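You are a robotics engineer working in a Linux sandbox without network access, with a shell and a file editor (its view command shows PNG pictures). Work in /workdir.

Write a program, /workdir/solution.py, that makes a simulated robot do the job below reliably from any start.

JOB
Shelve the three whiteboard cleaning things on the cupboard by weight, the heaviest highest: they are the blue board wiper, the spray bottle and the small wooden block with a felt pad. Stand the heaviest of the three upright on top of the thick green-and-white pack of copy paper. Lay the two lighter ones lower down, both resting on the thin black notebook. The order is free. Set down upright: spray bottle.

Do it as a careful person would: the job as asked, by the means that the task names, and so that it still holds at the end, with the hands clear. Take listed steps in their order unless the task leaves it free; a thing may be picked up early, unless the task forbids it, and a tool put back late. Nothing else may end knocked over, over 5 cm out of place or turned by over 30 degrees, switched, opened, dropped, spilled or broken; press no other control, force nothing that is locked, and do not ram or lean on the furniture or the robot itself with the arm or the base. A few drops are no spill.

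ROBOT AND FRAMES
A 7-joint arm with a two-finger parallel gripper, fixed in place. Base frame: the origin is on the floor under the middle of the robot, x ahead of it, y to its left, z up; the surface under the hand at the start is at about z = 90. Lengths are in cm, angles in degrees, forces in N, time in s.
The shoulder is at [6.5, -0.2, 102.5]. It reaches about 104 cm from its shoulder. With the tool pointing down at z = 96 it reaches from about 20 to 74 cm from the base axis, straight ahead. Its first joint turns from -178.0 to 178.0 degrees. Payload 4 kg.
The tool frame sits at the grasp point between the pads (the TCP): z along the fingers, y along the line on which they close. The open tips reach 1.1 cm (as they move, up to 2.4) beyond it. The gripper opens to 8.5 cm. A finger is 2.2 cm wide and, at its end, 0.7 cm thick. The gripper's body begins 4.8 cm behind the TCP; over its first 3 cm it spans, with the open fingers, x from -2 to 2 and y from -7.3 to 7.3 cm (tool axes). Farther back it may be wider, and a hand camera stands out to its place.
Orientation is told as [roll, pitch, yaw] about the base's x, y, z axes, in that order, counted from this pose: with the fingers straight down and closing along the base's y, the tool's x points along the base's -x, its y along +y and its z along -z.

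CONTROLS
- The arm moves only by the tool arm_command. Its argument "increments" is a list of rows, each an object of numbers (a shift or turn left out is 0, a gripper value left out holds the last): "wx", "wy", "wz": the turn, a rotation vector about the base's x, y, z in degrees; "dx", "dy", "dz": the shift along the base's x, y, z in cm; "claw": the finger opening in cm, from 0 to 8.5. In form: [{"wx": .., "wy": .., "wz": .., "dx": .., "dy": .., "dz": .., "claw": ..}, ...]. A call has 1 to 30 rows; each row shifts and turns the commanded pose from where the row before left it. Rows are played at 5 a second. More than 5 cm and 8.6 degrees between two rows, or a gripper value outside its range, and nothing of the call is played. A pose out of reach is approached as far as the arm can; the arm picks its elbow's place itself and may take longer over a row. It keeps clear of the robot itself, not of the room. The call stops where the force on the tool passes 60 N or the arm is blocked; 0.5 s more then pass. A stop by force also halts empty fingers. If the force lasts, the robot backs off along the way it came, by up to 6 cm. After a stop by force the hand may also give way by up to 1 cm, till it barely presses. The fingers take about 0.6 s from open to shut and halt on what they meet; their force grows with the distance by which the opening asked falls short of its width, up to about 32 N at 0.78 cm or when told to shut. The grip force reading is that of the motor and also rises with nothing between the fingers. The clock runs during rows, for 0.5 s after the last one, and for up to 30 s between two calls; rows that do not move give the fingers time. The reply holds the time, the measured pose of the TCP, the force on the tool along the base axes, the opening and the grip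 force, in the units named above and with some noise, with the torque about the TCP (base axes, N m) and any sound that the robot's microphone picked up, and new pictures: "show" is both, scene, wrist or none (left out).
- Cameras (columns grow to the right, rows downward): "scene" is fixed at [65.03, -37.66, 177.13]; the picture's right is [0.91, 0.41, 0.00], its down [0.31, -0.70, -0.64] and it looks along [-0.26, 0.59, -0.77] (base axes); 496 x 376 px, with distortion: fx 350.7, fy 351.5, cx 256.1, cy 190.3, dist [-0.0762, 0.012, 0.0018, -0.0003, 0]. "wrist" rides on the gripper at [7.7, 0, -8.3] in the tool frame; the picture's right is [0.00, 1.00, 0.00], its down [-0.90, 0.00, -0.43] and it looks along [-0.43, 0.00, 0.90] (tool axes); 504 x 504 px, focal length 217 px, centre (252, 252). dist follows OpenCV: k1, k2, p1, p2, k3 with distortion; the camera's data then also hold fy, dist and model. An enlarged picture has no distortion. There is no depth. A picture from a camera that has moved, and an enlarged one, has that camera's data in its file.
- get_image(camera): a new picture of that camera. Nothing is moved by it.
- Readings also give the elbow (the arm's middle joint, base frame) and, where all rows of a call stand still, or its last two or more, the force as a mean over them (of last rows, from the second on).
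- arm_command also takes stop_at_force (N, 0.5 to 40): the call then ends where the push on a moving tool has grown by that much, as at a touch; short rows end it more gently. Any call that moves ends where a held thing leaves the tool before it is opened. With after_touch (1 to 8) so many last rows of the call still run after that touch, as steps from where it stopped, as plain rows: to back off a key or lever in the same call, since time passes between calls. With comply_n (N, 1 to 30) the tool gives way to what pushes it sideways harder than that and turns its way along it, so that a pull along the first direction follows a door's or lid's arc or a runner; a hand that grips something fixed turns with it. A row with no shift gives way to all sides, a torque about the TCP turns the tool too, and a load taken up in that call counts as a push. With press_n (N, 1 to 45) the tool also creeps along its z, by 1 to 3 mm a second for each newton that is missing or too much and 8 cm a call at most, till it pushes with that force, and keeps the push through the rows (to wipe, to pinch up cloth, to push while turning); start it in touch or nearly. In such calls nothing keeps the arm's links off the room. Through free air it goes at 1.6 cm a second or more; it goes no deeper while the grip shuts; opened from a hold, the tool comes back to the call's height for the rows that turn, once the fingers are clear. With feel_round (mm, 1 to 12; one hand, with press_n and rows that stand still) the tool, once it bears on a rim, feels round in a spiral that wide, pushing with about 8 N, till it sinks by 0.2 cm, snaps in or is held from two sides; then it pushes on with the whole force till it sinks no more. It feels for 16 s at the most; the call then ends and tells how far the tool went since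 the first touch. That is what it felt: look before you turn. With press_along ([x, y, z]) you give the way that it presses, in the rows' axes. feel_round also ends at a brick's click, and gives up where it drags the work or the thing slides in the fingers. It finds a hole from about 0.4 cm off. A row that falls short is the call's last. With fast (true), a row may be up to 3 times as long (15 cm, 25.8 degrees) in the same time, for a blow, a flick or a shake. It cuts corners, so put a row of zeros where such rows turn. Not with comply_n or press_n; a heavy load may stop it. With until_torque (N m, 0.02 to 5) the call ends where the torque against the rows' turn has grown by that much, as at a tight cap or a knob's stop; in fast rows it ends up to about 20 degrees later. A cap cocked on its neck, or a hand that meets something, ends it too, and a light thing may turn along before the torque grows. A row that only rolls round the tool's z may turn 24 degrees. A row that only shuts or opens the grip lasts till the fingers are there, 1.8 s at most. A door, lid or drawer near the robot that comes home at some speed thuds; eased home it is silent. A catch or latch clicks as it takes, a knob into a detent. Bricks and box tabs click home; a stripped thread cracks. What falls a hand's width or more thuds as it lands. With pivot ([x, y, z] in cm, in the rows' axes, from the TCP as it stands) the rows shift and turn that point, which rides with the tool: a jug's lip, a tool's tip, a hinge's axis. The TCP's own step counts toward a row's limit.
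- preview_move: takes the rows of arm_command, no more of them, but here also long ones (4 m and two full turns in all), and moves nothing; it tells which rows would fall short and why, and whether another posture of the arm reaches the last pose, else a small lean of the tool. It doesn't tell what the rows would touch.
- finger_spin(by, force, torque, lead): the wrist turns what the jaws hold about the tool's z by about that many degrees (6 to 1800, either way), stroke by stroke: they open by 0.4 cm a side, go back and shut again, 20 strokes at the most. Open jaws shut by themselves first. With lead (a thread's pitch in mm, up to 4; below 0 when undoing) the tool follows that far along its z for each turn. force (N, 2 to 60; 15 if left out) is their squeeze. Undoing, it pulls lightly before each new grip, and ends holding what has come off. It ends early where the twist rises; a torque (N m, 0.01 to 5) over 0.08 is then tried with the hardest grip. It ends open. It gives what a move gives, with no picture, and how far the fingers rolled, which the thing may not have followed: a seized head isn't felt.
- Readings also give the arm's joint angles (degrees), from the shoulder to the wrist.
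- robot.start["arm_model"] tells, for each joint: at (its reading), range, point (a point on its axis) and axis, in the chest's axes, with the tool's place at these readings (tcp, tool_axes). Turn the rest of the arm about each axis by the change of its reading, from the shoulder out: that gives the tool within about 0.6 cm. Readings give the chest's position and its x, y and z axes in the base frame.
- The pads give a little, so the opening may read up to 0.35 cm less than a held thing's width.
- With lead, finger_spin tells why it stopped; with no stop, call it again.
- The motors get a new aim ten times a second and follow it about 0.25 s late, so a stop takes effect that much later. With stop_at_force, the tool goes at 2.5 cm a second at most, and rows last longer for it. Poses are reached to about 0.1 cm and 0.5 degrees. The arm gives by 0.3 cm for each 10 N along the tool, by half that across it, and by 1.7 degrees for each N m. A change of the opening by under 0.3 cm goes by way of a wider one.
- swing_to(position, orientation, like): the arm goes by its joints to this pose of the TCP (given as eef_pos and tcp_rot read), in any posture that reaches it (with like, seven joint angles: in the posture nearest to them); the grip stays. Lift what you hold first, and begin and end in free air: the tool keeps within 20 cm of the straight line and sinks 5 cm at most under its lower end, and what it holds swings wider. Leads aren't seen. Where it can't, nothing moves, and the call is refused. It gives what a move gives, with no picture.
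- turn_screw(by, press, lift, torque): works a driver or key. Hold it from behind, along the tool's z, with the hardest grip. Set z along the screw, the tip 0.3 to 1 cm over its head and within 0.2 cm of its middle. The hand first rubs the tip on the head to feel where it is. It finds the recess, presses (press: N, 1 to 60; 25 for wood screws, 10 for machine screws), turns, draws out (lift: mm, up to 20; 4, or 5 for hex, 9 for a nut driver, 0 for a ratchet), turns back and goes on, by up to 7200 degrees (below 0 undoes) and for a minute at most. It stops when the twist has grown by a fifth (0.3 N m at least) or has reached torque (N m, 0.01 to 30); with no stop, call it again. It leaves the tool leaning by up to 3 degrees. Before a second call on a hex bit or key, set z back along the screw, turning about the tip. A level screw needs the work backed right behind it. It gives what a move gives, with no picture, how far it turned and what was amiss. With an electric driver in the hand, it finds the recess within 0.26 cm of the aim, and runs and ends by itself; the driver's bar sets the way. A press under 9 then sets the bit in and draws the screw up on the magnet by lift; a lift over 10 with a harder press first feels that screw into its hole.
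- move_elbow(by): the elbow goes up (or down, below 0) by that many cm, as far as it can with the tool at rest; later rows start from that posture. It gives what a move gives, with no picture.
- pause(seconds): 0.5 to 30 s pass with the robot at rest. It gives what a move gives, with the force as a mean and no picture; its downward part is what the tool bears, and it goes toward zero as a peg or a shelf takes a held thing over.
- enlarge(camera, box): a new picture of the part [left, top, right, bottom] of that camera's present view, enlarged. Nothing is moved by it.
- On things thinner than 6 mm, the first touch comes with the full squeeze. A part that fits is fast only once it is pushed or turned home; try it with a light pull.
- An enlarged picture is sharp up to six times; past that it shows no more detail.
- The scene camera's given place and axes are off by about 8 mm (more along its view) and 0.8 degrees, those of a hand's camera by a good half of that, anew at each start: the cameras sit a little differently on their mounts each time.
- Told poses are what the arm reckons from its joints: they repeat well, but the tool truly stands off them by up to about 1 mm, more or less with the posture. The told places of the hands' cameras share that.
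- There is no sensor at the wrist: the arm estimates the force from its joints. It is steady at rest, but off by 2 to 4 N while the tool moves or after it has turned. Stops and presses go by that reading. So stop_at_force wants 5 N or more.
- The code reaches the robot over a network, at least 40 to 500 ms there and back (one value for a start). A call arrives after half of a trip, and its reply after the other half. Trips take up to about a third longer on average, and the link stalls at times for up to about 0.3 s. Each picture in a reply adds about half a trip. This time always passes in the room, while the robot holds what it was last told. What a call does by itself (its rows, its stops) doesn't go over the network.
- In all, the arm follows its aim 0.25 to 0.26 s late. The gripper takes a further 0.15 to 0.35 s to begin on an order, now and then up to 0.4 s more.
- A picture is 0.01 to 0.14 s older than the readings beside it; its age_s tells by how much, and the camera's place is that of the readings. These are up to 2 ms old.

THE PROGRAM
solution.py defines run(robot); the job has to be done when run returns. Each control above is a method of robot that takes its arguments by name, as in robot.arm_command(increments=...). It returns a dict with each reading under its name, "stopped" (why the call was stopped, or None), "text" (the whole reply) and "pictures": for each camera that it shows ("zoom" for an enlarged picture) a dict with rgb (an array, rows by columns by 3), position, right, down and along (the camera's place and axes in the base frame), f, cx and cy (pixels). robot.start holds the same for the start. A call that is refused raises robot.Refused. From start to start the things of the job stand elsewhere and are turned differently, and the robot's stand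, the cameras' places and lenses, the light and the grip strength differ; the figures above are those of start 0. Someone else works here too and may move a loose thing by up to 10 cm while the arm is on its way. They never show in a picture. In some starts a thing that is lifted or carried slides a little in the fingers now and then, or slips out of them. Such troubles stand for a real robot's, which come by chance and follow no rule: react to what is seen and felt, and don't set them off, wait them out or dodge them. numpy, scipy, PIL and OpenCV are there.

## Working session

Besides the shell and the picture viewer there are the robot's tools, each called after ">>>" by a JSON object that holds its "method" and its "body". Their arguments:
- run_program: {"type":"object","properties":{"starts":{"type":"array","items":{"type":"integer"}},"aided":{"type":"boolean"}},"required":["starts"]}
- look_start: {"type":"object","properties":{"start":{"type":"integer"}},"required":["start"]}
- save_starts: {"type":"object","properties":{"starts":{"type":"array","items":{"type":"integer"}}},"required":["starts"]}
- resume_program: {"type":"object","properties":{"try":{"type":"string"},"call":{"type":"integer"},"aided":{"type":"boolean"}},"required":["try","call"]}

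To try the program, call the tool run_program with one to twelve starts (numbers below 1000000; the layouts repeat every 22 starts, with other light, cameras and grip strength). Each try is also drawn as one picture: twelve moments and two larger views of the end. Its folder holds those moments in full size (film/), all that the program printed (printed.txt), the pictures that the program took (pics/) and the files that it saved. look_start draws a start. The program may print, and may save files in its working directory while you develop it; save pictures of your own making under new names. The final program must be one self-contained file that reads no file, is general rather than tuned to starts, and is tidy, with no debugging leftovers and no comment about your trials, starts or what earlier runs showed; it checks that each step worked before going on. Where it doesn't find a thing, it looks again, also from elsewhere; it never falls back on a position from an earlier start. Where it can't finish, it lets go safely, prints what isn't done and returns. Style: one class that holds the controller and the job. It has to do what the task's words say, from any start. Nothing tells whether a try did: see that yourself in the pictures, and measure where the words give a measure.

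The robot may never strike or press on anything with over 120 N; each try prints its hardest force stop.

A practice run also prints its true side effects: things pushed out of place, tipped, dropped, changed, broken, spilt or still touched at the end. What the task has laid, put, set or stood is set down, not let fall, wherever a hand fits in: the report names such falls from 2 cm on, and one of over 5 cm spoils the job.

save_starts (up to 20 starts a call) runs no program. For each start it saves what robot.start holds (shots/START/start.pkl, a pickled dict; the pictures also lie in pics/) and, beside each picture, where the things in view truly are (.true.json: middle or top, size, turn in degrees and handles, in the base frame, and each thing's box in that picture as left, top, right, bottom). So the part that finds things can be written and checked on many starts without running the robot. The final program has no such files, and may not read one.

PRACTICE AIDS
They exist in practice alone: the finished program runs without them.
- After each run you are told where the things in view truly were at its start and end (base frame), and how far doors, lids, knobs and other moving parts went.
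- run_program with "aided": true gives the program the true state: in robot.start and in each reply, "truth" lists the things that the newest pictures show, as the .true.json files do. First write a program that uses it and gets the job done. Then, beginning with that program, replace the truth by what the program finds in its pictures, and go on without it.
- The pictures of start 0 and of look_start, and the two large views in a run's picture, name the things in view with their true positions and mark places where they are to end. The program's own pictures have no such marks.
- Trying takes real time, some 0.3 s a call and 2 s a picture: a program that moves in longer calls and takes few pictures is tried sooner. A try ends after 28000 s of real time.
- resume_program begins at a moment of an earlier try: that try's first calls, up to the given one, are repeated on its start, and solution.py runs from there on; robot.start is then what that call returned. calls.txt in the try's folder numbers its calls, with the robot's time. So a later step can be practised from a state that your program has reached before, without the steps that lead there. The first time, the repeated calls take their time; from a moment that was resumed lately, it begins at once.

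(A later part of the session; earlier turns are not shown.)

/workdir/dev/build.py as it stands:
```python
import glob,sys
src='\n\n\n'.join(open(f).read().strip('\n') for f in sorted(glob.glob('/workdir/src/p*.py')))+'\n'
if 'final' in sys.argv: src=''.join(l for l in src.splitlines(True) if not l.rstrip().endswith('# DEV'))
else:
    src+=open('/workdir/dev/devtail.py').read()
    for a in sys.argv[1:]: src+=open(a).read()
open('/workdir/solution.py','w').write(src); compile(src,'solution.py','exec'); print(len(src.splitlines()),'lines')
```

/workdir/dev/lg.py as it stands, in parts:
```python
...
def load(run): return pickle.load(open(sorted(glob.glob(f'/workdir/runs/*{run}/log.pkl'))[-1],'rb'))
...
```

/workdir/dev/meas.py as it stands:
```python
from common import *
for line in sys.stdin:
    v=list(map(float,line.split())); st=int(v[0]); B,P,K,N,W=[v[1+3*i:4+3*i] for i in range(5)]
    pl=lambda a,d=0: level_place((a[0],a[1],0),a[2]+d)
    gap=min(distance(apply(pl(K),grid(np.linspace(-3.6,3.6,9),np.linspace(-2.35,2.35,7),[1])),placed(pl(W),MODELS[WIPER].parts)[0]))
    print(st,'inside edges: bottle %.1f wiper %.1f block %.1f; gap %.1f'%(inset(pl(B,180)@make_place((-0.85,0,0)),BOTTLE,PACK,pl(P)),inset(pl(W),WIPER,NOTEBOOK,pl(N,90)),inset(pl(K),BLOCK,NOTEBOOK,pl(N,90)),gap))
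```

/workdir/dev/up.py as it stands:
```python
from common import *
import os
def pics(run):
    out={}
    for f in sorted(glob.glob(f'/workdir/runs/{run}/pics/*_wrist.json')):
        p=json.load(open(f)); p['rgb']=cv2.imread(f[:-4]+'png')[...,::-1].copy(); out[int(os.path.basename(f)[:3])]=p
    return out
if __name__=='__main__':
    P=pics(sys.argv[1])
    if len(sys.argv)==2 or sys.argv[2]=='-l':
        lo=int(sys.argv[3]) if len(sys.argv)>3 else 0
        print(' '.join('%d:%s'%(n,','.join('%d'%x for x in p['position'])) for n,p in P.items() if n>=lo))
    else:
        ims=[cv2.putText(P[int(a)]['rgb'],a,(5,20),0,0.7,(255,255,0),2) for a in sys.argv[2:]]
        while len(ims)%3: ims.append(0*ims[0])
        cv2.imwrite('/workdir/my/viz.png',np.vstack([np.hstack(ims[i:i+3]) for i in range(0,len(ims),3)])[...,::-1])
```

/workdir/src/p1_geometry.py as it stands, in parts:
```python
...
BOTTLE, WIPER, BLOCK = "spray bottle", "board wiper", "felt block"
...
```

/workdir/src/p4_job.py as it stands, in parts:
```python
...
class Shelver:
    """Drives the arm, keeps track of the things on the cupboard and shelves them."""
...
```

>>> {"method": "run_program", "body": {"starts": [330,331,332,333,334,335,336,337,338,339,340]}}

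```text
start 330: the program ran to its end; ended at 241 s after 119 calls; force stops 0; side effects: none; picture: runs/031_start330/film.png
truly, at the start (base frame, cm): alcohol spray bottle middle [23.2, 49.9, 101.2], turned -138.0 degrees; ream of paper middle [68.8, 12.4, 92.6], turned -44.0 degrees; felt cleaning block middle [20.6, 33.4, 91.2], turned 139.0 degrees; notebook middle [44.6, 35.3, 90.6], turned 166.0 degrees; board wiper middle [3.5, 54.2, 91.3], turned 158.0 degrees
truly, at the end (base frame, cm): alcohol spray bottle middle [70.1, 12.0, 106.4], turned -180.0 degrees; ream of paper middle [68.8, 12.4, 92.6], turned -44.0 degrees; felt cleaning block middle [41.4, 32.0, 92.5], turned 76.0 degrees; notebook middle [44.6, 35.3, 90.6], turned 166.0 degrees; board wiper middle [45.4, 40.4, 92.6], turned 164.0 degrees; book middle [22.4, 61.4, 101.7], turned -45.0 degrees; book middle [19.8, 64.1, 101.7], turned -45.0 degrees; book middle [17.2, 66.7, 101.7], turned -45.0 degrees; glue stick middle [26.4, 44.8, 94.8], turned 45.0 degrees
truly, parts that move: alcohol spray bottle trigger turns from 0 (shut) to 20 (open) degrees: -0 at the start, -0 to -0 on the way, -0 at the end
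The spray bottle is on the pack of copy paper.
The board wiper is on the notebook.
The felt block is on the notebook.

start 331: the program ran to its end; ended at 246 s after 124 calls; force stops 0; side effects: none; picture: runs/031_start331/film.png
truly, at the start (base frame, cm): alcohol spray bottle middle [39.5, 54.9, 101.2], turned -107.0 degrees; ream of paper middle [67.5, 22.7, 92.6], turned -32.0 degrees; felt cleaning block middle [20.1, 56.7, 91.2], turned -158.0 degrees; notebook middle [32.9, 34.3, 90.6], turned -27.0 degrees; board wiper middle [3.6, 51.4, 91.3], turned 161.0 degrees; glue stick middle [22.9, 48.3, 94.8], turned 45.0 degrees; book middle [18.9, 65.0, 101.7], turned -45.0 degrees; alcohol spray bottle trigger middle [40.4, 57.8, 108.0], turned to -0.0 degrees (shut 0.0, open 20.0); book middle [16.3, 67.6, 101.7], turned -45.0 degrees; book middle [13.7, 70.2, 101.7], turned -45.0 degrees
truly, at the end (base frame, cm): alcohol spray bottle middle [68.7, 23.2, 106.4], turned -152.0 degrees; ream of paper middle [67.5, 22.7, 92.6], turned -32.0 degrees; felt cleaning block middle [31.3, 30.3, 92.5], turned -176.0 degrees; notebook middle [32.9, 34.3, 90.6], turned -27.0 degrees; board wiper middle [35.8, 38.8, 92.6], turned 153.0 degrees; alcohol spray bottle trigger middle [71.5, 24.6, 113.2], turned to -0.0 degrees (shut 0.0, open 20.0)
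truly, parts that move: alcohol spray bottle trigger turns from 0 (shut) to 20 (open) degrees: -0 at the start, -0 to -0 on the way, -0 at the end; left cupboard door slides from 0 (shut) to 335 (open) mm: 0 at the start, 0 to 0 on the way, 0 at the end
Setback: the felt block is no longer where it was
The spray bottle is on the pack of copy paper.
The board wiper is on the notebook.
The felt block is on the notebook.

start 332: the program ran to its end; ended at 222 s after 115 calls; force stops 0; side effects: none; picture: runs/031_start332/film.png
truly, at the start (base frame, cm): alcohol spray bottle middle [37.3, 61.7, 101.2], turned -173.0 degrees; ream of paper middle [57.3, 16.5, 92.6], turned 36.0 degrees; felt cleaning block middle [23.6, 55.8, 91.2], turned -45.0 degrees; notebook middle [41.1, 38.5, 90.6], turned -148.0 degrees; board wiper middle [7.6, 46.7, 91.3], turned -144.0 degrees; glue stick middle [22.9, 48.3, 94.8], turned 45.0 degrees; book middle [18.9, 65.0, 101.7], turned -45.0 degrees; book middle [16.3, 67.6, 101.7], turned -45.0 degrees; book middle [13.7, 70.2, 101.7], turned -45.0 degrees; alcohol spray bottle trigger middle [40.3, 62.1, 108.0], turned to -0.0 degrees (shut 0.0, open 20.0)
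truly, at the end (base frame, cm): alcohol spray bottle middle [58.2, 15.1, 106.4], turned 141.0 degrees; ream of paper middle [57.3, 16.5, 92.6], turned 36.0 degrees; felt cleaning block middle [44.8, 35.5, 92.5], turned -57.0 degrees; notebook middle [41.1, 38.5, 90.6], turned -148.0 degrees; board wiper middle [38.5, 42.7, 92.6], turned -147.0 degrees; book middle [18.9, 65.0, 101.7], turned -45.0 degrees; book middle [16.3, 67.6, 101.7], turned -45.0 degrees; book middle [13.7, 70.2, 101.7], turned -45.0 degrees; glue stick middle [22.9, 48.3, 94.8], turned 45.0 degrees
truly, parts that move: alcohol spray bottle trigger turns from 0 (shut) to 20 (open) degrees: -0 at the start, -0 to -0 on the way, -0 at the end
The spray bottle is on the pack of copy paper.
The board wiper is on the notebook.
The felt block is on the notebook.

start 333: the program ran to its end; ended at 237 s after 117 calls; force stops 0; side effects: none; picture: runs/031_start333/film.png
truly, at the start (base frame, cm): alcohol spray bottle middle [38.0, 61.1, 101.2], turned 154.0 degrees; ream of paper middle [68.5, 15.4, 92.6], turned 42.0 degrees; felt cleaning block middle [30.6, 32.7, 91.2], turned -175.0 degrees; notebook middle [54.5, 41.4, 90.6], turned -117.0 degrees; board wiper middle [27.6, 54.3, 91.3], turned -132.0 degrees; glue stick middle [26.4, 44.8, 94.8], turned 45.0 degrees
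truly, at the end (base frame, cm): alcohol spray bottle middle [69.7, 14.5, 106.4], turned 148.0 degrees; ream of paper middle [68.5, 15.4, 92.6], turned 42.0 degrees; felt cleaning block middle [56.9, 37.5, 92.5], turned 155.0 degrees; notebook middle [54.5, 41.4, 90.6], turned -117.0 degrees; board wiper middle [50.0, 43.5, 92.6], turned -117.0 degrees; book middle [22.4, 61.4, 101.7], turned -45.0 degrees; book middle [19.8, 64.1, 101.7], turned -45.0 degrees; book middle [17.2, 66.7, 101.7], turned -45.0 degrees; glue stick middle [26.4, 44.8, 94.8], turned 45.0 degrees
truly, parts that move: alcohol spray bottle trigger turns from 0 (shut) to 20 (open) degrees: -0 at the start, -0 to -0 on the way, -0 at the end
The spray bottle is on the pack of copy paper.
The board wiper is on the notebook.
The felt block is on the notebook.

start 334: the program ran to its end; ended at 257 s after 123 calls; force stops 0; side effects: none; picture: runs/031_start334/film.png
truly, at the start (base frame, cm): alcohol spray bottle middle [48.2, 41.5, 101.2], turned 119.0 degrees; ream of paper middle [64.6, 13.7, 92.6], turned -5.0 degrees; felt cleaning block middle [16.3, 32.0, 91.2], turned -132.0 degrees; notebook middle [35.6, 28.1, 90.6], turned -55.0 degrees; board wiper middle [9.1, 40.7, 91.3], turned -133.0 degrees; alcohol spray bottle trigger middle [49.7, 38.9, 108.0], turned to -0.0 degrees (shut 0.0, open 20.0)
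truly, at the end (base frame, cm): alcohol spray bottle middle [64.0, 13.1, 106.4], turned 54.0 degrees; ream of paper middle [64.6, 13.7, 92.6], turned -5.0 degrees; felt cleaning block middle [30.5, 26.9, 92.5], turned -146.0 degrees; notebook middle [35.6, 28.1, 90.6], turned -55.0 degrees; board wiper middle [40.0, 31.1, 92.6], turned 124.0 degrees; alcohol spray bottle trigger middle [62.2, 10.6, 113.2], turned to -0.0 degrees (shut 0.0, open 20.0)
truly, parts that move: alcohol spray bottle trigger turns from 0 (shut) to 20 (open) degrees: -0 at the start, -0 to -0 on the way, -0 at the end
Setback: the board wiper is no longer where it was
The spray bottle is on the pack of copy paper.
The board wiper is on the notebook.
The felt block is on the notebook.

start 335: the program ran to its end; ended at 257 s after 120 calls; force stops 0; side effects: none; picture: runs/031_start335/film.png
truly, at the start (base frame, cm): alcohol spray bottle middle [22.7, 51.3, 101.2], turned -142.0 degrees; ream of paper middle [66.1, 7.6, 92.6], turned -145.0 degrees; felt cleaning block middle [15.8, 30.5, 91.2], turned -69.0 degrees; notebook middle [44.8, 32.2, 90.6], turned 55.0 degrees; board wiper middle [7.0, 47.3, 91.3], turned 98.0 degrees; glue stick middle [22.8, 41.2, 94.8], turned 45.0 degrees; alcohol spray bottle trigger middle [25.2, 53.2, 108.0], turned to -0.0 degrees (shut 0.0, open 20.0)
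truly, at the end (base frame, cm): alcohol spray bottle middle [63.4, 4.7, 106.4], turned -175.0 degrees; ream of paper middle [66.1, 7.6, 92.6], turned -145.0 degrees; felt cleaning block middle [49.4, 28.5, 92.5], turned -124.0 degrees; notebook middle [44.8, 32.2, 90.6], turned 55.0 degrees; board wiper middle [41.0, 35.5, 92.6], turned 54.0 degrees; book middle [18.9, 57.9, 101.7], turned -45.0 degrees; glue stick middle [22.8, 41.2, 94.8], turned 45.0 degrees; book middle [16.3, 60.5, 101.7], turned -45.0 degrees; book middle [13.7, 63.1, 101.7], turned -45.0 degrees
truly, parts that move: alcohol spray bottle trigger turns from 0 (shut) to 20 (open) degrees: -0 at the start, -0 to -0 on the way, -0 at the end
The spray bottle is on the pack of copy paper.
The board wiper is on the notebook.
The felt block is on the notebook.

start 336: the program ran to its end; ended at 287 s after 157 calls; force stops 0; side effects: none; picture: runs/031_start336/film.png
truly, at the start (base frame, cm): alcohol spray bottle middle [55.5, 21.7, 101.2], turned 0.0 degrees; ream of paper middle [42.6, -36.6, 92.6], turned -13.0 degrees; felt cleaning block middle [39.7, 23.3, 91.2], turned 35.0 degrees; notebook middle [40.7, -5.7, 90.6], turned 36.0 degrees; board wiper middle [36.8, 36.1, 91.3], turned 28.0 degrees; alcohol spray bottle trigger middle [52.4, 21.7, 108.0], turned to -0.0 degrees (shut 0.0, open 20.0); book middle [54.3, 27.6, 101.7], turned -90.0 degrees; book middle [54.3, 31.3, 101.7], turned -90.0 degrees; glue stick middle [45.3, 13.0, 94.8], turned 0.0 degrees; book middle [54.3, 35.0, 101.7], turned -90.0 degrees
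truly, at the end (base frame, cm): alcohol spray bottle middle [41.9, -35.7, 106.4], turned -74.0 degrees; ream of paper middle [42.6, -36.6, 92.6], turned -13.0 degrees; felt cleaning block middle [40.3, -1.1, 92.5], turned -54.0 degrees; notebook middle [40.7, -5.7, 90.6], turned 36.0 degrees; board wiper middle [44.1, -9.8, 92.6], turned 35.0 degrees; alcohol spray bottle trigger middle [41.0, -32.7, 113.2], turned to -0.0 degrees (shut 0.0, open 20.0)
truly, parts that move: alcohol spray bottle trigger turns from 0 (shut) to 20 (open) degrees: -0 at the start, -0 to -0 on the way, -0 at the end
Setback: the felt block is no longer where it was
The spray bottle is on the pack of copy paper.
The board wiper is on the notebook.
The felt block is on the notebook.

start 337: the program ran to its end; ended at 262 s after 137 calls; force stops 0; side effects: none; picture: runs/031_start337/film.png
truly, at the start (base frame, cm): alcohol spray bottle middle [30.9, 59.4, 101.2], turned -13.0 degrees; ream of paper middle [64.9, 14.7, 92.6], turned 36.0 degrees; felt cleaning block middle [15.8, 39.7, 91.2], turned -157.0 degrees; notebook middle [46.3, 37.5, 90.6], turned -63.0 degrees; board wiper middle [11.9, 49.4, 91.3], turned -159.0 degrees; glue stick middle [22.9, 48.3, 94.8], turned 45.0 degrees; alcohol spray bottle trigger middle [27.9, 60.0, 108.0], turned to -0.0 degrees (shut 0.0, open 20.0); book middle [18.9, 65.0, 101.7], turned -45.0 degrees; book middle [16.3, 67.6, 101.7], turned -45.0 degrees; book middle [13.7, 70.2, 101.7], turned -45.0 degrees
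truly, at the end (base frame, cm): alcohol spray bottle middle [65.0, 14.9, 106.4], turned -37.0 degrees; ream of paper middle [64.9, 14.7, 92.6], turned 36.0 degrees; felt cleaning block middle [41.8, 33.3, 92.5], turned 117.0 degrees; notebook middle [46.3, 37.5, 90.6], turned -63.0 degrees; board wiper middle [51.1, 39.3, 92.6], turned 118.0 degrees; glue stick middle [22.9, 48.3, 94.8], turned 45.0 degrees; book middle [18.9, 65.0, 101.7], turned -45.0 degrees; book middle [16.3, 67.6, 101.7], turned -45.0 degrees; book middle [13.7, 70.2, 101.7], turned -45.0 degrees
truly, parts that move: alcohol spray bottle trigger turns from 0 (shut) to 20 (open) degrees: -0 at the start, -0 to -0 on the way, -0 at the end; left cupboard door slides from 0 (shut) to 335 (open) mm: 0 at the start, 0 to 0 on the way, 0 at the end
Setback: the felt block is no longer where it was
The spray bottle is on the pack of copy paper.
The board wiper is on the notebook.
The felt block is on the notebook.

start 338: the program ran to its end; ended at 289 s after 146 calls; force stops 0; side effects: none; picture: runs/031_start338/film.png
truly, at the start (base frame, cm): alcohol spray bottle middle [36.0, 50.8, 101.2], turned -158.0 degrees; ream of paper middle [63.9, 9.4, 92.6], turned 126.0 degrees; felt cleaning block middle [27.5, 33.3, 91.2], turned -139.0 degrees; notebook middle [47.7, 40.5, 90.6], turned -34.0 degrees; board wiper middle [14.6, 50.4, 91.3], turned 149.0 degrees; glue stick middle [29.9, 41.2, 94.8], turned 45.0 degrees; alcohol spray bottle trigger middle [38.8, 52.0, 108.0], turned to -0.0 degrees (shut 0.0, open 20.0); book middle [26.0, 57.9, 101.7], turned -45.0 degrees; book middle [23.3, 60.5, 101.7], turned -45.0 degrees; book middle [20.7, 63.1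, 101.7], turned -45.0 degrees
truly, at the end (base frame, cm): alcohol spray bottle middle [65.2, 9.2, 106.4], turned -173.0 degrees; ream of paper middle [63.9, 9.4, 92.6], turned 126.0 degrees; felt cleaning block middle [43.2, 38.1, 92.5], turned -126.0 degrees; notebook middle [47.7, 40.5, 90.6], turned -34.0 degrees; board wiper middle [50.3, 44.5, 92.6], turned 145.0 degrees; book middle [26.0, 57.9, 101.7], turned -45.0 degrees; book middle [23.3, 60.5, 101.7], turned -45.0 degrees; glue stick middle [29.9, 41.2, 94.8], turned 45.0 degrees; book middle [20.7, 63.1, 101.7], turned -45.0 degrees
truly, parts that move: alcohol spray bottle trigger turns from 0 (shut) to 20 (open) degrees: -0 at the start, -0 to -0 on the way, -0 at the end
Setback: the felt block slipped out of the fingers
The spray bottle is on the pack of copy paper.
The board wiper is on the notebook.
The felt block is on the notebook.

start 339: the program ran to its end; ended at 404 s after 212 calls; force stops 0; side effects: none; picture: runs/031_start339/film.png
truly, at the start (base frame, cm): alcohol spray bottle middle [46.4, 58.3, 101.2], turned -147.0 degrees; ream of paper middle [62.4, 15.2, 92.6], turned 121.0 degrees; felt cleaning block middle [22.7, 41.1, 91.2], turned 42.0 degrees; notebook middle [38.7, 34.6, 90.6], turned 141.0 degrees; board wiper middle [27.7, 62.9, 91.3], turned 60.0 degrees; glue stick middle [22.9, 48.3, 94.8], turned 45.0 degrees; alcohol spray bottle trigger middle [49.0, 60.0, 108.0], turned to -0.0 degrees (shut 0.0, open 20.0); book middle [18.9, 65.0, 101.7], turned -45.0 degrees; book middle [16.3, 67.6, 101.7], turned -45.0 degrees
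truly, at the end (base frame, cm): alcohol spray bottle middle [63.8, 14.6, 106.4], turned 166.0 degrees; ream of paper middle [62.4, 15.2, 92.6], turned 121.0 degrees; felt cleaning block middle [43.0, 38.8, 92.5], turned -39.0 degrees; notebook middle [38.7, 34.6, 90.6], turned 141.0 degrees; board wiper middle [35.4, 30.9, 92.6], turned -39.0 degrees; book middle [18.9, 65.0, 101.7], turned -45.0 degrees; glue stick middle [22.9, 48.3, 94.8], turned 45.0 degrees; book middle [16.3, 67.6, 101.7], turned -45.0 degrees; book middle [13.7, 70.2, 101.7], turned -45.0 degrees
truly, parts that move: alcohol spray bottle trigger turns from 0 (shut) to 20 (open) degrees: -0 at the start, -0 to -0 on the way, -0 at the end
Setback: the board wiper slipped out of the fingers
Setback: the board wiper slipped out of the fingers
Setback: the board wiper is no longer where it was
Setback: the felt block slipped out of the fingers
The spray bottle is on the pack of copy paper.
The board wiper is on the notebook.
The felt block is on the notebook.

start 340: the program ran to its end; ended at 230 s after 119 calls; force stops 0; side effects: none; picture: runs/031_start340/film.png
truly, at the start (base frame, cm): alcohol spray bottle middle [53.6, 57.4, 101.2], turned 7.0 degrees; ream of paper middle [74.7, 16.1, 92.6], turned -124.0 degrees; felt cleaning block middle [23.3, 36.6, 91.2], turned 129.0 degrees; notebook middle [51.1, 29.0, 90.6], turned 135.0 degrees; board wiper middle [29.5, 52.1, 91.3], turned 45.0 degrees; glue stick middle [33.5, 44.8, 94.8], turned 45.0 degrees; book middle [29.5, 61.4, 101.7], turned -45.0 degrees; book middle [26.9, 64.1, 101.7], turned -45.0 degrees; book middle [24.3, 66.7, 101.7], turned -45.0 degrees; alcohol spray bottle trigger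 middle [50.6, 57.0, 108.0], turned to -0.0 degrees (shut 0.0, open 20.0)
truly, at the end (base frame, cm): alcohol spray bottle middle [74.0, 16.5, 106.4], turned -4.0 degrees; ream of paper middle [74.7, 16.1, 92.6], turned -124.0 degrees; felt cleaning block middle [55.5, 31.0, 92.5], turned 46.0 degrees; notebook middle [51.1, 29.0, 90.6], turned 135.0 degrees; board wiper middle [47.2, 26.1, 92.6], turned -45.0 degrees; book middle [26.9, 64.1, 101.7], turned -45.0 degrees; book middle [24.3, 66.7, 101.7], turned -45.0 degrees; book middle [29.5, 61.4, 101.7], turned -45.0 degrees; glue stick middle [33.5, 44.8, 94.8], turned 45.0 degrees
truly, parts that move: alcohol spray bottle trigger turns from 0 (shut) to 20 (open) degrees: -0 at the start, -0 to -0 on the way, -0 at the end; left cupboard door slides from 0 (shut) to 335 (open) mm: 0 at the start, 0 to 0 on the way, 0 at the end
The spray bottle is on the pack of copy paper.
The board wiper is on the notebook.
The felt block is on the notebook.
```

```bash
cd /workdir/dev; python3 meas.py <<'E'
330 70.1 12.0 -180 68.8 12.4 -44 41.4 32.0 76 44.6 35.3 166 45.4 40.4 164
331 68.7 23.2 -152 67.5 22.7 -32 31.3 30.3 -176 32.9 34.3 -27 35.8 38.8 153
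332 58.2 15.1 141 57.3 16.5 36 44.8 35.5 -57 41.1 38.5 -148 38.5 42.7 -147
333 69.7 14.5 148 68.5 15.4 42 56.9 37.5 155 54.5 41.4 -117 50.0 43.5 -117
334 64.0 13.1 54 64.6 13.7 -5 30.5 26.9 -146 35.6 28.1 -55 40.0 31.1 124
335 63.4 4.7 -175 66.1 7.6 -145 49.4 28.5 -124 44.8 32.2 55 41.0 35.5 54
336 41.9 -35.7 -74 42.6 -36.6 -13 40.3 -1.1 -54 40.7 -5.7 36 44.1 -9.8 35
337 65.0 14.9 -37 64.9 14.7 36 41.8 33.3 117 46.3 37.5 -63 51.1 39.3 118
338 65.2 9.2 -173 63.9 9.4 126 43.2 38.1 -126 47.7 40.5 -34 50.3 44.5 145
339 63.8 14.6 166 62.4 15.2 121 43.0 38.8 -39 38.7 34.6 141 35.4 30.9 -39
340 74.0 16.5 -4 74.7 16.1 -124 55.5 31.0 46 51.1 29.0 135 47.2 26.1 -45
E
cd /workdir; cmp solution.py dev/final_v2.py && echo same; cat runs/03[01]_*/printed.txt | sort | uniq -c; grep -l slipped runs/03[01]_*/printed.txt | wc -l; grep -n "#" solution.py; grep -n "^class \|^import\|^from" solution.py
```

```text
330 inside edges: bottle 5.9 wiper 1.5 block 2.9; gap 2.9
331 inside edges: bottle 5.4 wiper 1.5 block 2.3; gap 3.1
332 inside edges: bottle 5.1 wiper 1.9 block 2.4; gap 3.3
333 inside edges: bottle 5.3 wiper 1.8 block 2.7; gap 2.6
334 inside edges: bottle 5.7 wiper 1.9 block 2.0; gap 4.0
335 inside edges: bottle 5.5 wiper 1.4 block 2.2; gap 5.8
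336 inside edges: bottle 5.7 wiper 1.6 block 2.9; gap 3.1
337 inside edges: bottle 5.2 wiper 1.4 block 2.2; gap 6.0
338 inside edges: bottle 5.6 wiper 1.9 block 2.3; gap 3.1
339 inside edges: bottle 5.6 wiper 1.8 block 2.2; gap 6.0
340 inside edges: bottle 5.7 wiper 1.3 block 2.3; gap 3.1
same
      5 Setback: the board wiper is no longer where it was
      5 Setback: the board wiper slipped out of the fingers
      5 Setback: the felt block is no longer where it was
      3 Setback: the felt block slipped out of the fingers
      3 Setback: the spray bottle slipped out of the fingers
     22 The board wiper is on the notebook.
     22 The felt block is on the notebook.
     22 The spray bottle is on the pack of copy paper.
5
38:# ---------------------------------------------------------------------------------------- geometry
135:# --------------------------------------------------------------------------------------- the robot
228:# -------------------------------------------------------------------------------------- the things
359:# ------------------------------------------------------------------------------------------ vision
362:LEVELS = 8000  # Views keep their evidence as small integers, so many to the unit.
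364:# Mean evidence (-1 to 1), the number of whole views it rests on, and evidence summed over solid angle.
680:    # The narrow stripes of the books call for finer steps than their size does.
695:            # A fallen bottle may lean on anything, which takes several views to tell.
702:# ---------------------------------------------------------------------------------------- planning
983:# ----------------------------------------------------------------------------------------- the job
988:# Where along the cupboard to look, how far the arm may turn toward the robot's mast, and the lookouts' stance.
1013:    # ---- moving
1133:    # ---- seeing
1182:        # One view is enough to keep clear of a shelf that has moved, but not to set things on it.
1265:    # ---- shelving
1345:            # The fingers have room to open wide only below the trigger.
1375:            # A half-turned slab needs a second grip, and the bottle is carried more safely by its head.
12:from collections import namedtuple
13:from functools import lru_cache, reduce
14:from itertools import combinations, permutations, product
16:import cv2
17:import numpy as np
18:from scipy.optimize import least_squares
19:from scipy.spatial.transform import Rotation
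993:class Setback(Exception):
997:class Shelver:
```

View /workdir/runs/031_start339/film.png

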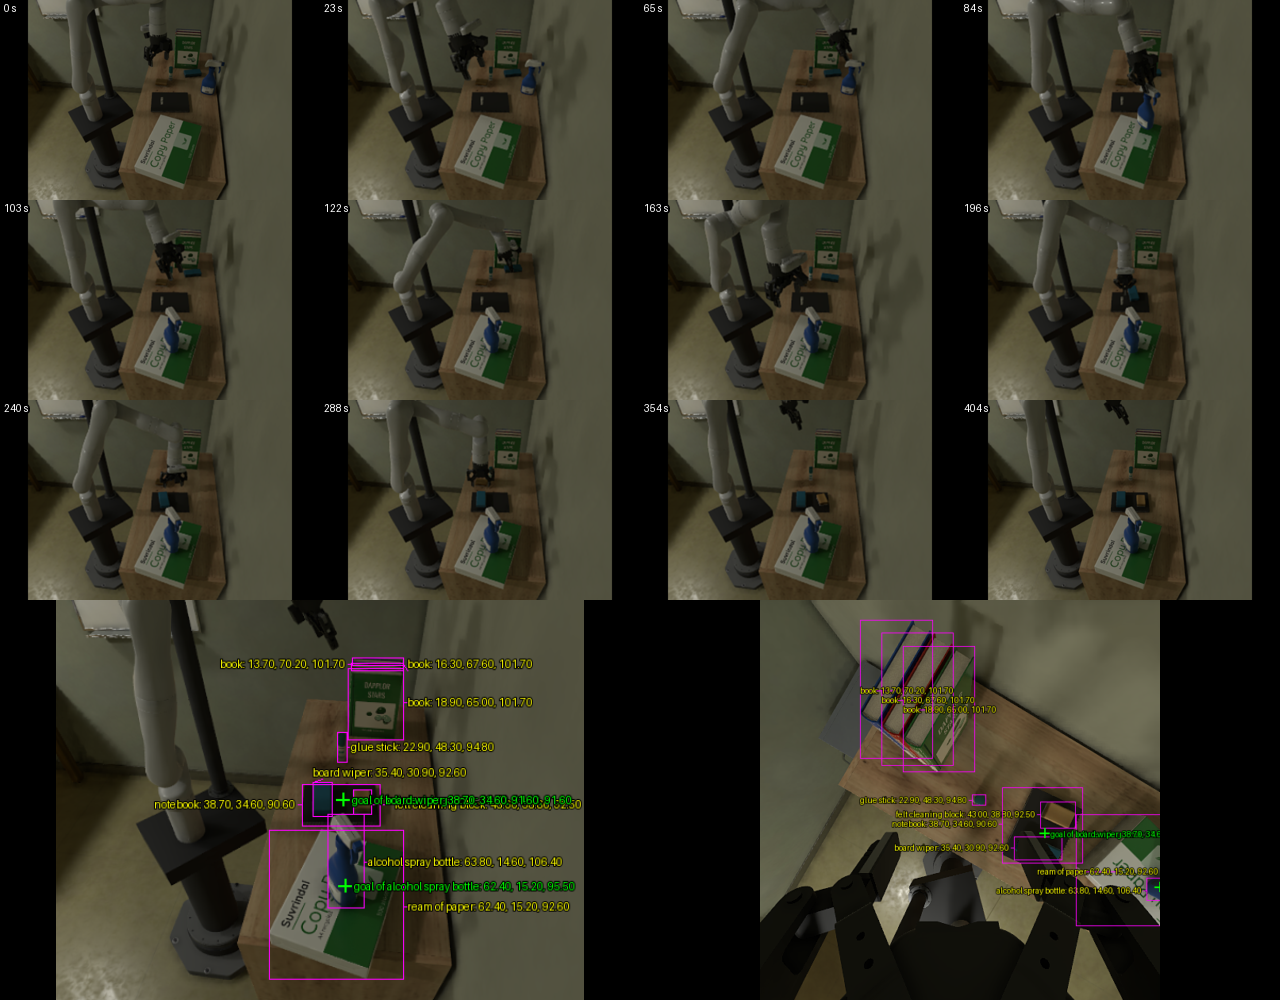

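```bash
cd /workdir/dev; cat > x_slack.py <<'E'

def _hook(s):
    real = Shelver.check_grip; count = {}
    def fake(self):
        if self.load:
            n = count[self.load.name] = count.get(self.load.name, 0) + 1
            if (self.load.name, n) in ((WIPER, 2), (BLOCK, 1)):
                self.reading = dict(self.reading, grip_force=0.2)
        real(self)
    Shelver.check_grip = fake
E
python3 build.py /workdir/dev/x_slack.py
```

```text
1472 lines
```

>>> {"method": "run_program", "body": {"starts": [332], "aided": true}}

```text
start 332: the program ran to its end; ended at 408 s after 212 calls; force stops 0; side effects: none; picture: runs/032_start332/film.png
truly, at the start (base frame, cm): alcohol spray bottle middle [37.3, 61.7, 101.2], turned -173.0 degrees; ream of paper middle [57.3, 16.5, 92.6], turned 36.0 degrees; felt cleaning block middle [23.6, 55.8, 91.2], turned -45.0 degrees; notebook middle [41.1, 38.5, 90.6], turned -148.0 degrees; board wiper middle [7.6, 46.7, 91.3], turned -144.0 degrees; glue stick middle [22.9, 48.3, 94.8], turned 45.0 degrees; book middle [18.9, 65.0, 101.7], turned -45.0 degrees; book middle [16.3, 67.6, 101.7], turned -45.0 degrees; book middle [13.7, 70.2, 101.7], turned -45.0 degrees; alcohol spray bottle trigger middle [40.3, 62.1, 108.0], turned to -0.0 degrees (shut 0.0, open 20.0)
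truly, at the end (base frame, cm): alcohol spray bottle middle [58.0, 15.3, 106.4], turned 141.0 degrees; ream of paper middle [57.3, 16.5, 92.6], turned 36.0 degrees; felt cleaning block middle [45.8, 35.9, 92.5], turned -58.0 degrees; notebook middle [41.1, 38.5, 90.6], turned -148.0 degrees; board wiper middle [38.5, 42.5, 92.6], turned -148.0 degrees; book middle [18.9, 65.0, 101.7], turned -45.0 degrees; glue stick middle [22.9, 48.3, 94.8], turned 45.0 degrees; book middle [16.3, 67.6, 101.7], turned -45.0 degrees; book middle [13.7, 70.2, 101.7], turned -45.0 degrees
truly, parts that move: alcohol spray bottle trigger turns from 0 (shut) to 20 (open) degrees: -0 at the start, -0 to -0 on the way, -0 at the end
Setback: the grip went slack
Setback: the grip went slack
Setback: the felt block slipped out of the fingers
```

```bash
cd /workdir; python3 dev/build.py final; cmp solution.py dev/final_v2.py && echo "final restored"
```

```text
1429 lines
final restored
```

>>> {"method": "run_program", "body": {"starts": [5000,7700,12105,23111,44014,66021,88007,110013,220015,990006]}}

```text
start 5000: the program ran to its end; ended at 560 s after 280 calls; force stops 0; side effects: notebook was pushed out of place; picture: runs/033_start5000/film.png
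truly, at the start (base frame, cm): alcohol spray bottle middle [55.5, 21.7, 101.2], turned 0.0 degrees; ream of paper middle [42.6, -36.6, 92.6], turned -13.0 degrees; felt cleaning block middle [39.7, 23.3, 91.2], turned 35.0 degrees; notebook middle [40.7, -5.7, 90.6], turned 36.0 degrees; board wiper middle [36.8, 36.1, 91.3], turned 28.0 degrees; alcohol spray bottle trigger middle [52.4, 21.7, 108.0], turned to -0.0 degrees (shut 0.0, open 20.0); glue stick middle [45.3, 13.0, 94.8], turned 0.0 degrees; book middle [54.3, 27.6, 101.7], turned -90.0 degrees; book middle [54.3, 31.3, 101.7], turned -90.0 degrees; book middle [54.3, 35.0, 101.7], turned -90.0 degrees
truly, at the end (base frame, cm): alcohol spray bottle middle [41.8, -35.8, 106.4], turned -74.0 degrees; ream of paper middle [42.6, -36.6, 92.6], turned -13.0 degrees; felt cleaning block middle [46.5, -7.6, 92.5], turned -63.0 degrees; notebook middle [45.7, -13.1, 90.6], turned 27.0 degrees; board wiper middle [48.3, -17.2, 92.6], turned 29.0 degrees; book middle [54.3, 35.0, 101.7], turned -90.0 degrees; book middle [54.3, 31.3, 101.7], turned -90.0 degrees; book middle [54.3, 27.6, 101.7], turned -90.0 degrees; glue stick middle [45.3, 13.0, 94.8], turned 0.0 degrees
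truly, parts that move: alcohol spray bottle trigger turns from 0 (shut) to 20 (open) degrees: -0 at the start, -0 to -0 on the way, -0 at the end
Setback: the board wiper is no longer where it was
Setback: the arm fell short of its aim
Setback: the arm fell short of its aim
Setback: the felt block slipped out of the fingers
Setback: the felt block slipped out of the fingers
Setback: the felt block slipped out of the fingers
The spray bottle is on the pack of copy paper.
The board wiper is on the notebook.
The felt block is on the notebook.

start 7700: the program ran to its end; ended at 243 s after 127 calls; force stops 0; side effects: none; picture: runs/033_start7700/film.png
truly, at the start (base frame, cm): alcohol spray bottle middle [23.2, 49.9, 101.2], turned -138.0 degrees; ream of paper middle [68.8, 12.4, 92.6], turned -44.0 degrees; felt cleaning block middle [20.7, 33.4, 91.2], turned 139.0 degrees; notebook middle [44.6, 35.3, 90.6], turned 166.0 degrees; board wiper middle [3.5, 54.2, 91.3], turned 158.0 degrees; alcohol spray bottle trigger middle [25.5, 51.9, 108.0], turned to -0.0 degrees (shut 0.0, open 20.0); glue stick middle [26.4, 44.8, 94.8], turned 45.0 degrees; book middle [22.4, 61.4, 101.7], turned -45.0 degrees; book middle [19.8, 64.1, 101.7], turned -45.0 degrees; book middle [17.2, 66.7, 101.7], turned -45.0 degrees
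truly, at the end (base frame, cm): alcohol spray bottle middle [69.9, 11.9, 106.4], turned -180.0 degrees; ream of paper middle [68.8, 12.4, 92.6], turned -44.0 degrees; felt cleaning block middle [41.5, 32.1, 92.5], turned 75.0 degrees; notebook middle [44.6, 35.3, 90.6], turned 166.0 degrees; board wiper middle [45.0, 40.3, 92.6], turned 165.0 degrees; book middle [22.4, 61.4, 101.7], turned -45.0 degrees; book middle [19.8, 64.1, 101.7], turned -45.0 degrees; book middle [17.2, 66.7, 101.7], turned -45.0 degrees; glue stick middle [26.4, 44.8, 94.8], turned 45.0 degrees
truly, parts that move: alcohol spray bottle trigger turns from 0 (shut) to 20 (open) degrees: -0 at the start, -0 to -0 on the way, -0 at the end
Setback: the board wiper is no longer where it was
The spray bottle is on the pack of copy paper.
The board wiper is on the notebook.
The felt block is on the notebook.

start 12105: the program ran to its end; ended at 429 s after 205 calls; force stops 0; side effects: none; picture: runs/033_start12105/film.png
truly, at the start (base frame, cm): alcohol spray bottle middle [22.7, 51.3, 101.2], turned -142.0 degrees; ream of paper middle [66.1, 7.6, 92.6], turned -144.0 degrees; felt cleaning block middle [15.8, 30.5, 91.2], turned -68.0 degrees; notebook middle [44.8, 32.2, 90.6], turned 55.0 degrees; board wiper middle [7.0, 47.3, 91.3], turned 98.0 degrees; alcohol spray bottle trigger middle [25.2, 53.2, 108.0], turned to -0.0 degrees (shut 0.0, open 20.0); glue stick middle [22.8, 41.2, 94.8], turned 45.0 degrees; book middle [18.9, 57.9, 101.7], turned -45.0 degrees; book middle [16.3, 60.5, 101.7], turned -45.0 degrees; book middle [13.6, 63.1, 101.7], turned -45.0 degrees
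truly, at the end (base frame, cm): alcohol spray bottle middle [63.2, 5.2, 106.4], turned -175.0 degrees; ream of paper middle [66.1, 7.6, 92.6], turned -145.0 degrees; felt cleaning block middle [49.2, 28.5, 92.5], turned -126.0 degrees; notebook middle [44.8, 32.2, 90.6], turned 55.0 degrees; board wiper middle [40.8, 35.6, 92.6], turned 55.0 degrees; book middle [18.9, 57.9, 101.7], turned -45.0 degrees; book middle [16.3, 60.5, 101.7], turned -45.0 degrees; book middle [13.6, 63.1, 101.7], turned -45.0 degrees; glue stick middle [22.8, 41.2, 94.8], turned 45.0 degrees
truly, parts that move: alcohol spray bottle trigger turns from 0 (shut) to 20 (open) degrees: -0 at the start, -0 to -0 on the way, -0 at the end
Setback: the board wiper slipped out of the fingers
Setback: the board wiper slipped out of the fingers
Setback: the felt block slipped out of the fingers
The spray bottle is on the pack of copy paper.
The board wiper is on the notebook.
The felt block is on the notebook.

start 23111: the program ran to its end; ended at 237 s after 121 calls; force stops 0; side effects: none; picture: runs/033_start23111/film.png
truly, at the start (base frame, cm): alcohol spray bottle middle [24.0, 53.6, 101.2], turned -135.0 degrees; ream of paper middle [62.1, 20.9, 92.6], turned 109.0 degrees; felt cleaning block middle [22.2, 35.9, 91.2], turned 73.0 degrees; notebook middle [42.4, 44.4, 90.6], turned 140.0 degrees; board wiper middle [5.9, 45.4, 91.3], turned 86.0 degrees; glue stick middle [19.3, 44.8, 94.8], turned 45.0 degrees; alcohol spray bottle trigger middle [26.2, 55.7, 108.0], turned to -0.0 degrees (shut 0.0, open 20.0)
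truly, at the end (base frame, cm): alcohol spray bottle middle [63.6, 20.1, 106.4], turned 168.0 degrees; ream of paper middle [62.1, 20.9, 92.6], turned 109.0 degrees; felt cleaning block middle [44.5, 47.4, 92.5], turned 95.0 degrees; notebook middle [42.4, 44.4, 90.6], turned 140.0 degrees; board wiper middle [39.1, 40.4, 92.6], turned -41.0 degrees; alcohol spray bottle trigger middle [66.6, 19.5, 113.2], turned to -0.0 degrees (shut 0.0, open 20.0)
truly, parts that move: alcohol spray bottle trigger turns from 0 (shut) to 20 (open) degrees: -0 at the start, -0 to -0 on the way, -0 at the end; left cupboard door slides from 0 (shut) to 335 (open) mm: 0 at the start, 0 to 0 on the way, 0 at the end
The spray bottle is on the pack of copy paper.
The board wiper is on the notebook.
The felt block is on the notebook.

start 44014: the program ran to its end; ended at 732 s after 307 calls; force stops 0; side effects: none; picture: runs/033_start44014/film.png
truly, at the start (base frame, cm): alcohol spray bottle middle [33.1, 48.7, 101.2], turned -132.0 degrees; ream of paper middle [68.7, 16.0, 92.6], turned 146.0 degrees; felt cleaning block middle [18.4, 33.9, 91.2], turned 45.0 degrees; notebook middle [43.4, 32.4, 90.6], turned -34.0 degrees; board wiper middle [7.5, 39.2, 91.3], turned 110.0 degrees
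truly, at the end (base frame, cm): alcohol spray bottle middle [69.9, 15.9, 106.4], turned 176.0 degrees; ream of paper middle [68.7, 16.0, 92.6], turned 146.0 degrees; felt cleaning block middle [54.7, 28.7, 92.5], turned 55.0 degrees; notebook middle [48.3, 31.4, 90.6], turned -17.0 degrees; board wiper middle [48.0, 34.7, 92.6], turned -144.0 degrees; book middle [18.9, 57.9, 101.7], turned -45.0 degrees; book middle [16.3, 60.5, 101.7], turned -45.0 degrees; book middle [13.7, 63.1, 101.7], turned -45.0 degrees; glue stick middle [22.8, 41.2, 94.8], turned 45.0 degrees
truly, parts that move: alcohol spray bottle trigger turns from 0 (shut) to 20 (open) degrees: -0 at the start, -0 to -0 on the way, -0 at the end
Setback: the board wiper slipped out of the fingers
Setback: the arm fell short of its aim
Setback: the board wiper slipped out of the fingers
Setback: the grip went slack
Setback: the arm fell short of its aim
The spray bottle is on the pack of copy paper.
The board wiper is on the notebook.
The felt block is on the notebook.

start 66021: the program ran to its end; ended at 405 s after 210 calls; force stops 0; side effects: none; picture: runs/033_start66021/film.png
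truly, at the start (base frame, cm): alcohol spray bottle middle [22.3, 52.9, 101.2], turned -56.0 degrees; ream of paper middle [61.9, 14.6, 92.6], turned -44.0 degrees; felt cleaning block middle [12.7, 35.8, 91.2], turned 128.0 degrees; notebook middle [33.7, 29.6, 90.6], turned -33.0 degrees; board wiper middle [-0.3, 52.0, 91.3], turned -163.0 degrees; glue stick middle [19.3, 44.8, 94.8], turned 45.0 degrees
truly, at the end (base frame, cm): alcohol spray bottle middle [63.1, 14.6, 106.4], turned -149.0 degrees; ream of paper middle [61.9, 14.6, 92.6], turned -44.0 degrees; felt cleaning block middle [37.9, 31.8, 92.5], turned 54.0 degrees; notebook middle [33.7, 29.6, 90.6], turned -33.0 degrees; board wiper middle [31.3, 25.3, 92.6], turned 147.0 degrees; book middle [15.4, 61.4, 101.7], turned -45.0 degrees; book middle [12.7, 64.1, 101.7], turned -45.0 degrees; glue stick middle [19.3, 44.8, 94.8], turned 45.0 degrees; book middle [10.1, 66.7, 101.7], turned -45.0 degrees
truly, parts that move: alcohol spray bottle trigger turns from 0 (shut) to 20 (open) degrees: -0 at the start, -0 to -0 on the way, -0 at the end
Setback: the spray bottle slipped out of the fingers
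Setback: the spray bottle slipped out of the fingers
Setback: the board wiper slipped out of the fingers
The spray bottle is on the pack of copy paper.
The board wiper is on the notebook.
The felt block is on the notebook.

start 88007: the program ran to its end; ended at 279 s after 119 calls; force stops 0; side effects: none; picture: runs/033_start88007/film.png
truly, at the start (base frame, cm): alcohol spray bottle middle [30.9, 59.4, 101.2], turned -13.0 degrees; ream of paper middle [64.9, 14.7, 92.6], turned 36.0 degrees; felt cleaning block middle [15.8, 39.7, 91.2], turned -157.0 degrees; notebook middle [46.3, 37.5, 90.6], turned -63.0 degrees; board wiper middle [11.9, 49.4, 91.3], turned -159.0 degrees; glue stick middle [22.9, 48.3, 94.8], turned 45.0 degrees; alcohol spray bottle trigger middle [27.9, 60.0, 108.0], turned to -0.0 degrees (shut 0.0, open 20.0); book middle [18.9, 65.0, 101.7], turned -45.0 degrees; book middle [16.3, 67.6, 101.7], turned -45.0 degrees; book middle [13.7, 70.2, 101.7], turned -45.0 degrees
truly, at the end (base frame, cm): alcohol spray bottle middle [65.0, 15.0, 106.4], turned -39.0 degrees; ream of paper middle [64.9, 14.7, 92.6], turned 36.0 degrees; felt cleaning block middle [43.8, 33.9, 92.5], turned -153.0 degrees; notebook middle [46.3, 37.5, 90.6], turned -63.0 degrees; board wiper middle [50.8, 39.7, 92.6], turned 117.0 degrees; book middle [18.9, 65.0, 101.7], turned -45.0 degrees; book middle [16.3, 67.6, 101.7], turned -45.0 degrees; book middle [13.7, 70.2, 101.7], turned -45.0 degrees; glue stick middle [22.9, 48.3, 94.8], turned 45.0 degrees
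truly, parts that move: alcohol spray bottle trigger turns from 0 (shut) to 20 (open) degrees: -0 at the start, -0 to -0 on the way, -0 at the end
The spray bottle is on the pack of copy paper.
The board wiper is on the notebook.
The felt block is on the notebook.

start 110013: the program ran to its end; ended at 263 s after 127 calls; force stops 0; side effects: none; picture: runs/033_start110013/film.png
truly, at the start (base frame, cm): alcohol spray bottle middle [67.3, 14.5, 101.2], turned -5.0 degrees; ream of paper middle [41.6, -36.5, 92.6], turned 159.0 degrees; felt cleaning block middle [35.3, 20.9, 91.2], turned -15.0 degrees; notebook middle [60.8, -7.4, 90.6], turned 97.0 degrees; board wiper middle [33.2, 35.3, 91.3], turned 45.0 degrees; glue stick middle [45.3, 13.0, 94.8], turned 0.0 degrees
truly, at the end (base frame, cm): alcohol spray bottle middle [41.7, -35.6, 106.4], turned -67.0 degrees; ream of paper middle [41.6, -36.5, 92.6], turned 159.0 degrees; felt cleaning block middle [64.5, -4.9, 92.5], turned 5.0 degrees; notebook middle [60.8, -7.4, 90.6], turned 97.0 degrees; board wiper middle [55.6, -7.9, 92.6], turned -84.0 degrees; book middle [54.3, 35.0, 101.7], turned -90.0 degrees; book middle [54.3, 31.3, 101.7], turned -90.0 degrees; book middle [54.3, 27.6, 101.7], turned -90.0 degrees; glue stick middle [45.3, 13.0, 94.8], turned 0.0 degrees
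truly, parts that move: alcohol spray bottle trigger turns from 0 (shut) to 20 (open) degrees: -0 at the start, -0 to -0 on the way, -0 at the end; left cupboard door slides from 0 (shut) to 335 (open) mm: 0 at the start, 0 to 0 on the way, 0 at the end
The spray bottle is on the pack of copy paper.
The board wiper is on the notebook.
The felt block is on the notebook.

start 220015: the program ran to its end; ended at 376 s after 156 calls; force stops 0; side effects: none; picture: runs/033_start220015/film.png
truly, at the start (base frame, cm): alcohol spray bottle middle [45.3, 60.5, 101.2], turned -39.0 degrees; ream of paper middle [62.4, 18.1, 92.6], turned -129.0 degrees; felt cleaning block middle [34.5, 52.6, 91.2], turned -87.0 degrees; notebook middle [40.2, 32.1, 90.6], turned 149.0 degrees; board wiper middle [9.6, 53.2, 91.3], turned 134.0 degrees; glue stick middle [26.4, 44.8, 94.8], turned 45.0 degrees; alcohol spray bottle trigger middle [42.9, 62.4, 108.0], turned to -0.0 degrees (shut 0.0, open 20.0); book middle [22.4, 61.4, 101.7], turned -45.0 degrees; book middle [19.8, 64.1, 101.7], turned -45.0 degrees
truly, at the end (base frame, cm): alcohol spray bottle middle [62.1, 18.8, 106.4], turned -23.0 degrees; ream of paper middle [62.4, 18.1, 92.6], turned -129.0 degrees; felt cleaning block middle [42.6, 37.7, 92.5], turned -32.0 degrees; notebook middle [40.2, 32.1, 90.6], turned 149.0 degrees; board wiper middle [37.0, 28.4, 92.6], turned -31.0 degrees; book middle [22.4, 61.4, 101.7], turned -45.0 degrees; book middle [19.8, 64.1, 101.7], turned -45.0 degrees; book middle [17.2, 66.7, 101.7], turned -45.0 degrees; glue stick middle [26.4, 44.8, 94.8], turned 45.0 degrees
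truly, parts that move: alcohol spray bottle trigger turns from 0 (shut) to 20 (open) degrees: -0 at the start, -0 to -0 on the way, -0 at the end
Setback: the felt block is no longer where it was
The spray bottle is on the pack of copy paper.
The board wiper is on the notebook.
The felt block is on the notebook.

start 990006: the program ran to its end; ended at 313 s after 149 calls; force stops 0; side effects: none; picture: runs/033_start990006/film.png
truly, at the start (base frame, cm): alcohol spray bottle middle [55.5, 21.7, 101.2], turned 0.0 degrees; ream of paper middle [42.6, -36.6, 92.6], turned -13.0 degrees; felt cleaning block middle [39.7, 23.3, 91.2], turned 35.0 degrees; notebook middle [40.7, -5.7, 90.6], turned 36.0 degrees; board wiper middle [36.8, 36.1, 91.3], turned 28.0 degrees
truly, at the end (base frame, cm): alcohol spray bottle middle [42.9, -35.4, 106.4], turned -73.0 degrees; ream of paper middle [42.6, -36.6, 92.6], turned -13.0 degrees; felt cleaning block middle [40.1, -0.9, 92.5], turned -54.0 degrees; notebook middle [40.7, -5.7, 90.6], turned 35.0 degrees; board wiper middle [44.0, -9.3, 92.6], turned 36.0 degrees
truly, parts that move: alcohol spray bottle trigger turns from 0 (shut) to 20 (open) degrees: -0 at the start, -0 to -0 on the way, -0 at the end
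The spray bottle is on the pack of copy paper.
The board wiper is on the notebook.
The felt block is on the notebook.
```

```bash
cd /workdir/dev; python3 up.py 033_start5000 -l 135 | cut -c1-520; python3 up.py 033_start44014 -l 50 | cut -c1-1500; python3 build.py
```

```text
136:42,-10,113 140:40,6,113 142:39,22,112 145:40,23,110 147:40,23,107 149:41,24,105 152:42,24,103 155:42,24,106 157:38,8,107 165:46,0,118 167:48,19,126 170:48,40,133 173:56,19,133 175:64,-1,133 177:56,-21,133 180:46,-41,133 184:43,-28,129 186:45,-7,121 188:41,7,112 191:41,8,109 194:41,8,107 196:41,8,104 198:40,9,102 201:40,9,105 204:40,-3,116 207:47,-9,125 209:48,-21,134 212:53,4,134 214:44,28,134 218:45,11,124 220:43,-3,113 223:43,-3,111 225:43,-4,109 227:44,-5,106 229:44,-6,104 233:44,-6,108 236:42,-9,117 238:45,
50:62,26,130 52:71,15,131 59:66,16,139 62:48,25,130 65:28,34,121 68:5,43,111 71:5,43,109 74:5,44,107 76:5,44,104 78:5,44,102 82:5,44,105 84:10,41,109 87:22,32,106 90:29,33,116 93:19,46,125 95:10,58,133 99:27,51,133 101:44,44,133 103:54,23,133 106:64,3,133 110:45,22,122 112:24,33,111 116:24,33,109 118:23,33,107 120:23,34,104 122:23,34,102 126:23,34,105 128:26,34,106 131:40,40,106 136:41,39,113 140:30,40,112 142:20,36,112 145:20,36,109 148:21,36,107 150:21,37,104 152:21,37,102 155:21,37,105 158:34,31,106 161:39,15,105 163:39,15,105 169:37,16,114 171:49,18,134 174:33,38,134 177:17,45,134 181:37,43,123 183:55,38,112 186:55,37,109 188:55,37,107 191:55,36,104 193:55,36,102 196:55,36,106 199:54,38,115 201:53,26,125 204:52,14,136 207:38,37,136 209:17,47,136 213:38,41,124 215:57,32,112 218:56,32,109 220:56,32,106 222:56,32,104 224:56,32,102 228:56,32,105 230:47,36,105 235:47,36,112 239:41,14,113 242:39,15,111 244:38,15,109 246:36,16,107 248:34,16,106 252:34,16,109 254:29,27,101 257:32,20,101 259:30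,21,96 261:35,21,96 267:30,26,100 269:48,23,120 271:56,11,138 274:50,23,138 276:43,34,138 279:31,42,138 281:18,49,138 285:29,39,129 287:39,28,120 289:50,16,110 292:50,16,107 294:50,16,105 296:50,16,102 298:50,16,100 301:50,16,103 304:47,25,107 306:44,32,107 308:48,33,105 313:48,33,111 316:45,29,113 320:45,30,110 322:45,30,108 324:45,31,105 326:46,31,103 329:46,31,106 331:49,35,106 337:48,34,113 339:56,19,123 341:64,3,133 344:54,23,133 346:44,44,133 348:27,51,133 350:10,58,133
1462 lines
```

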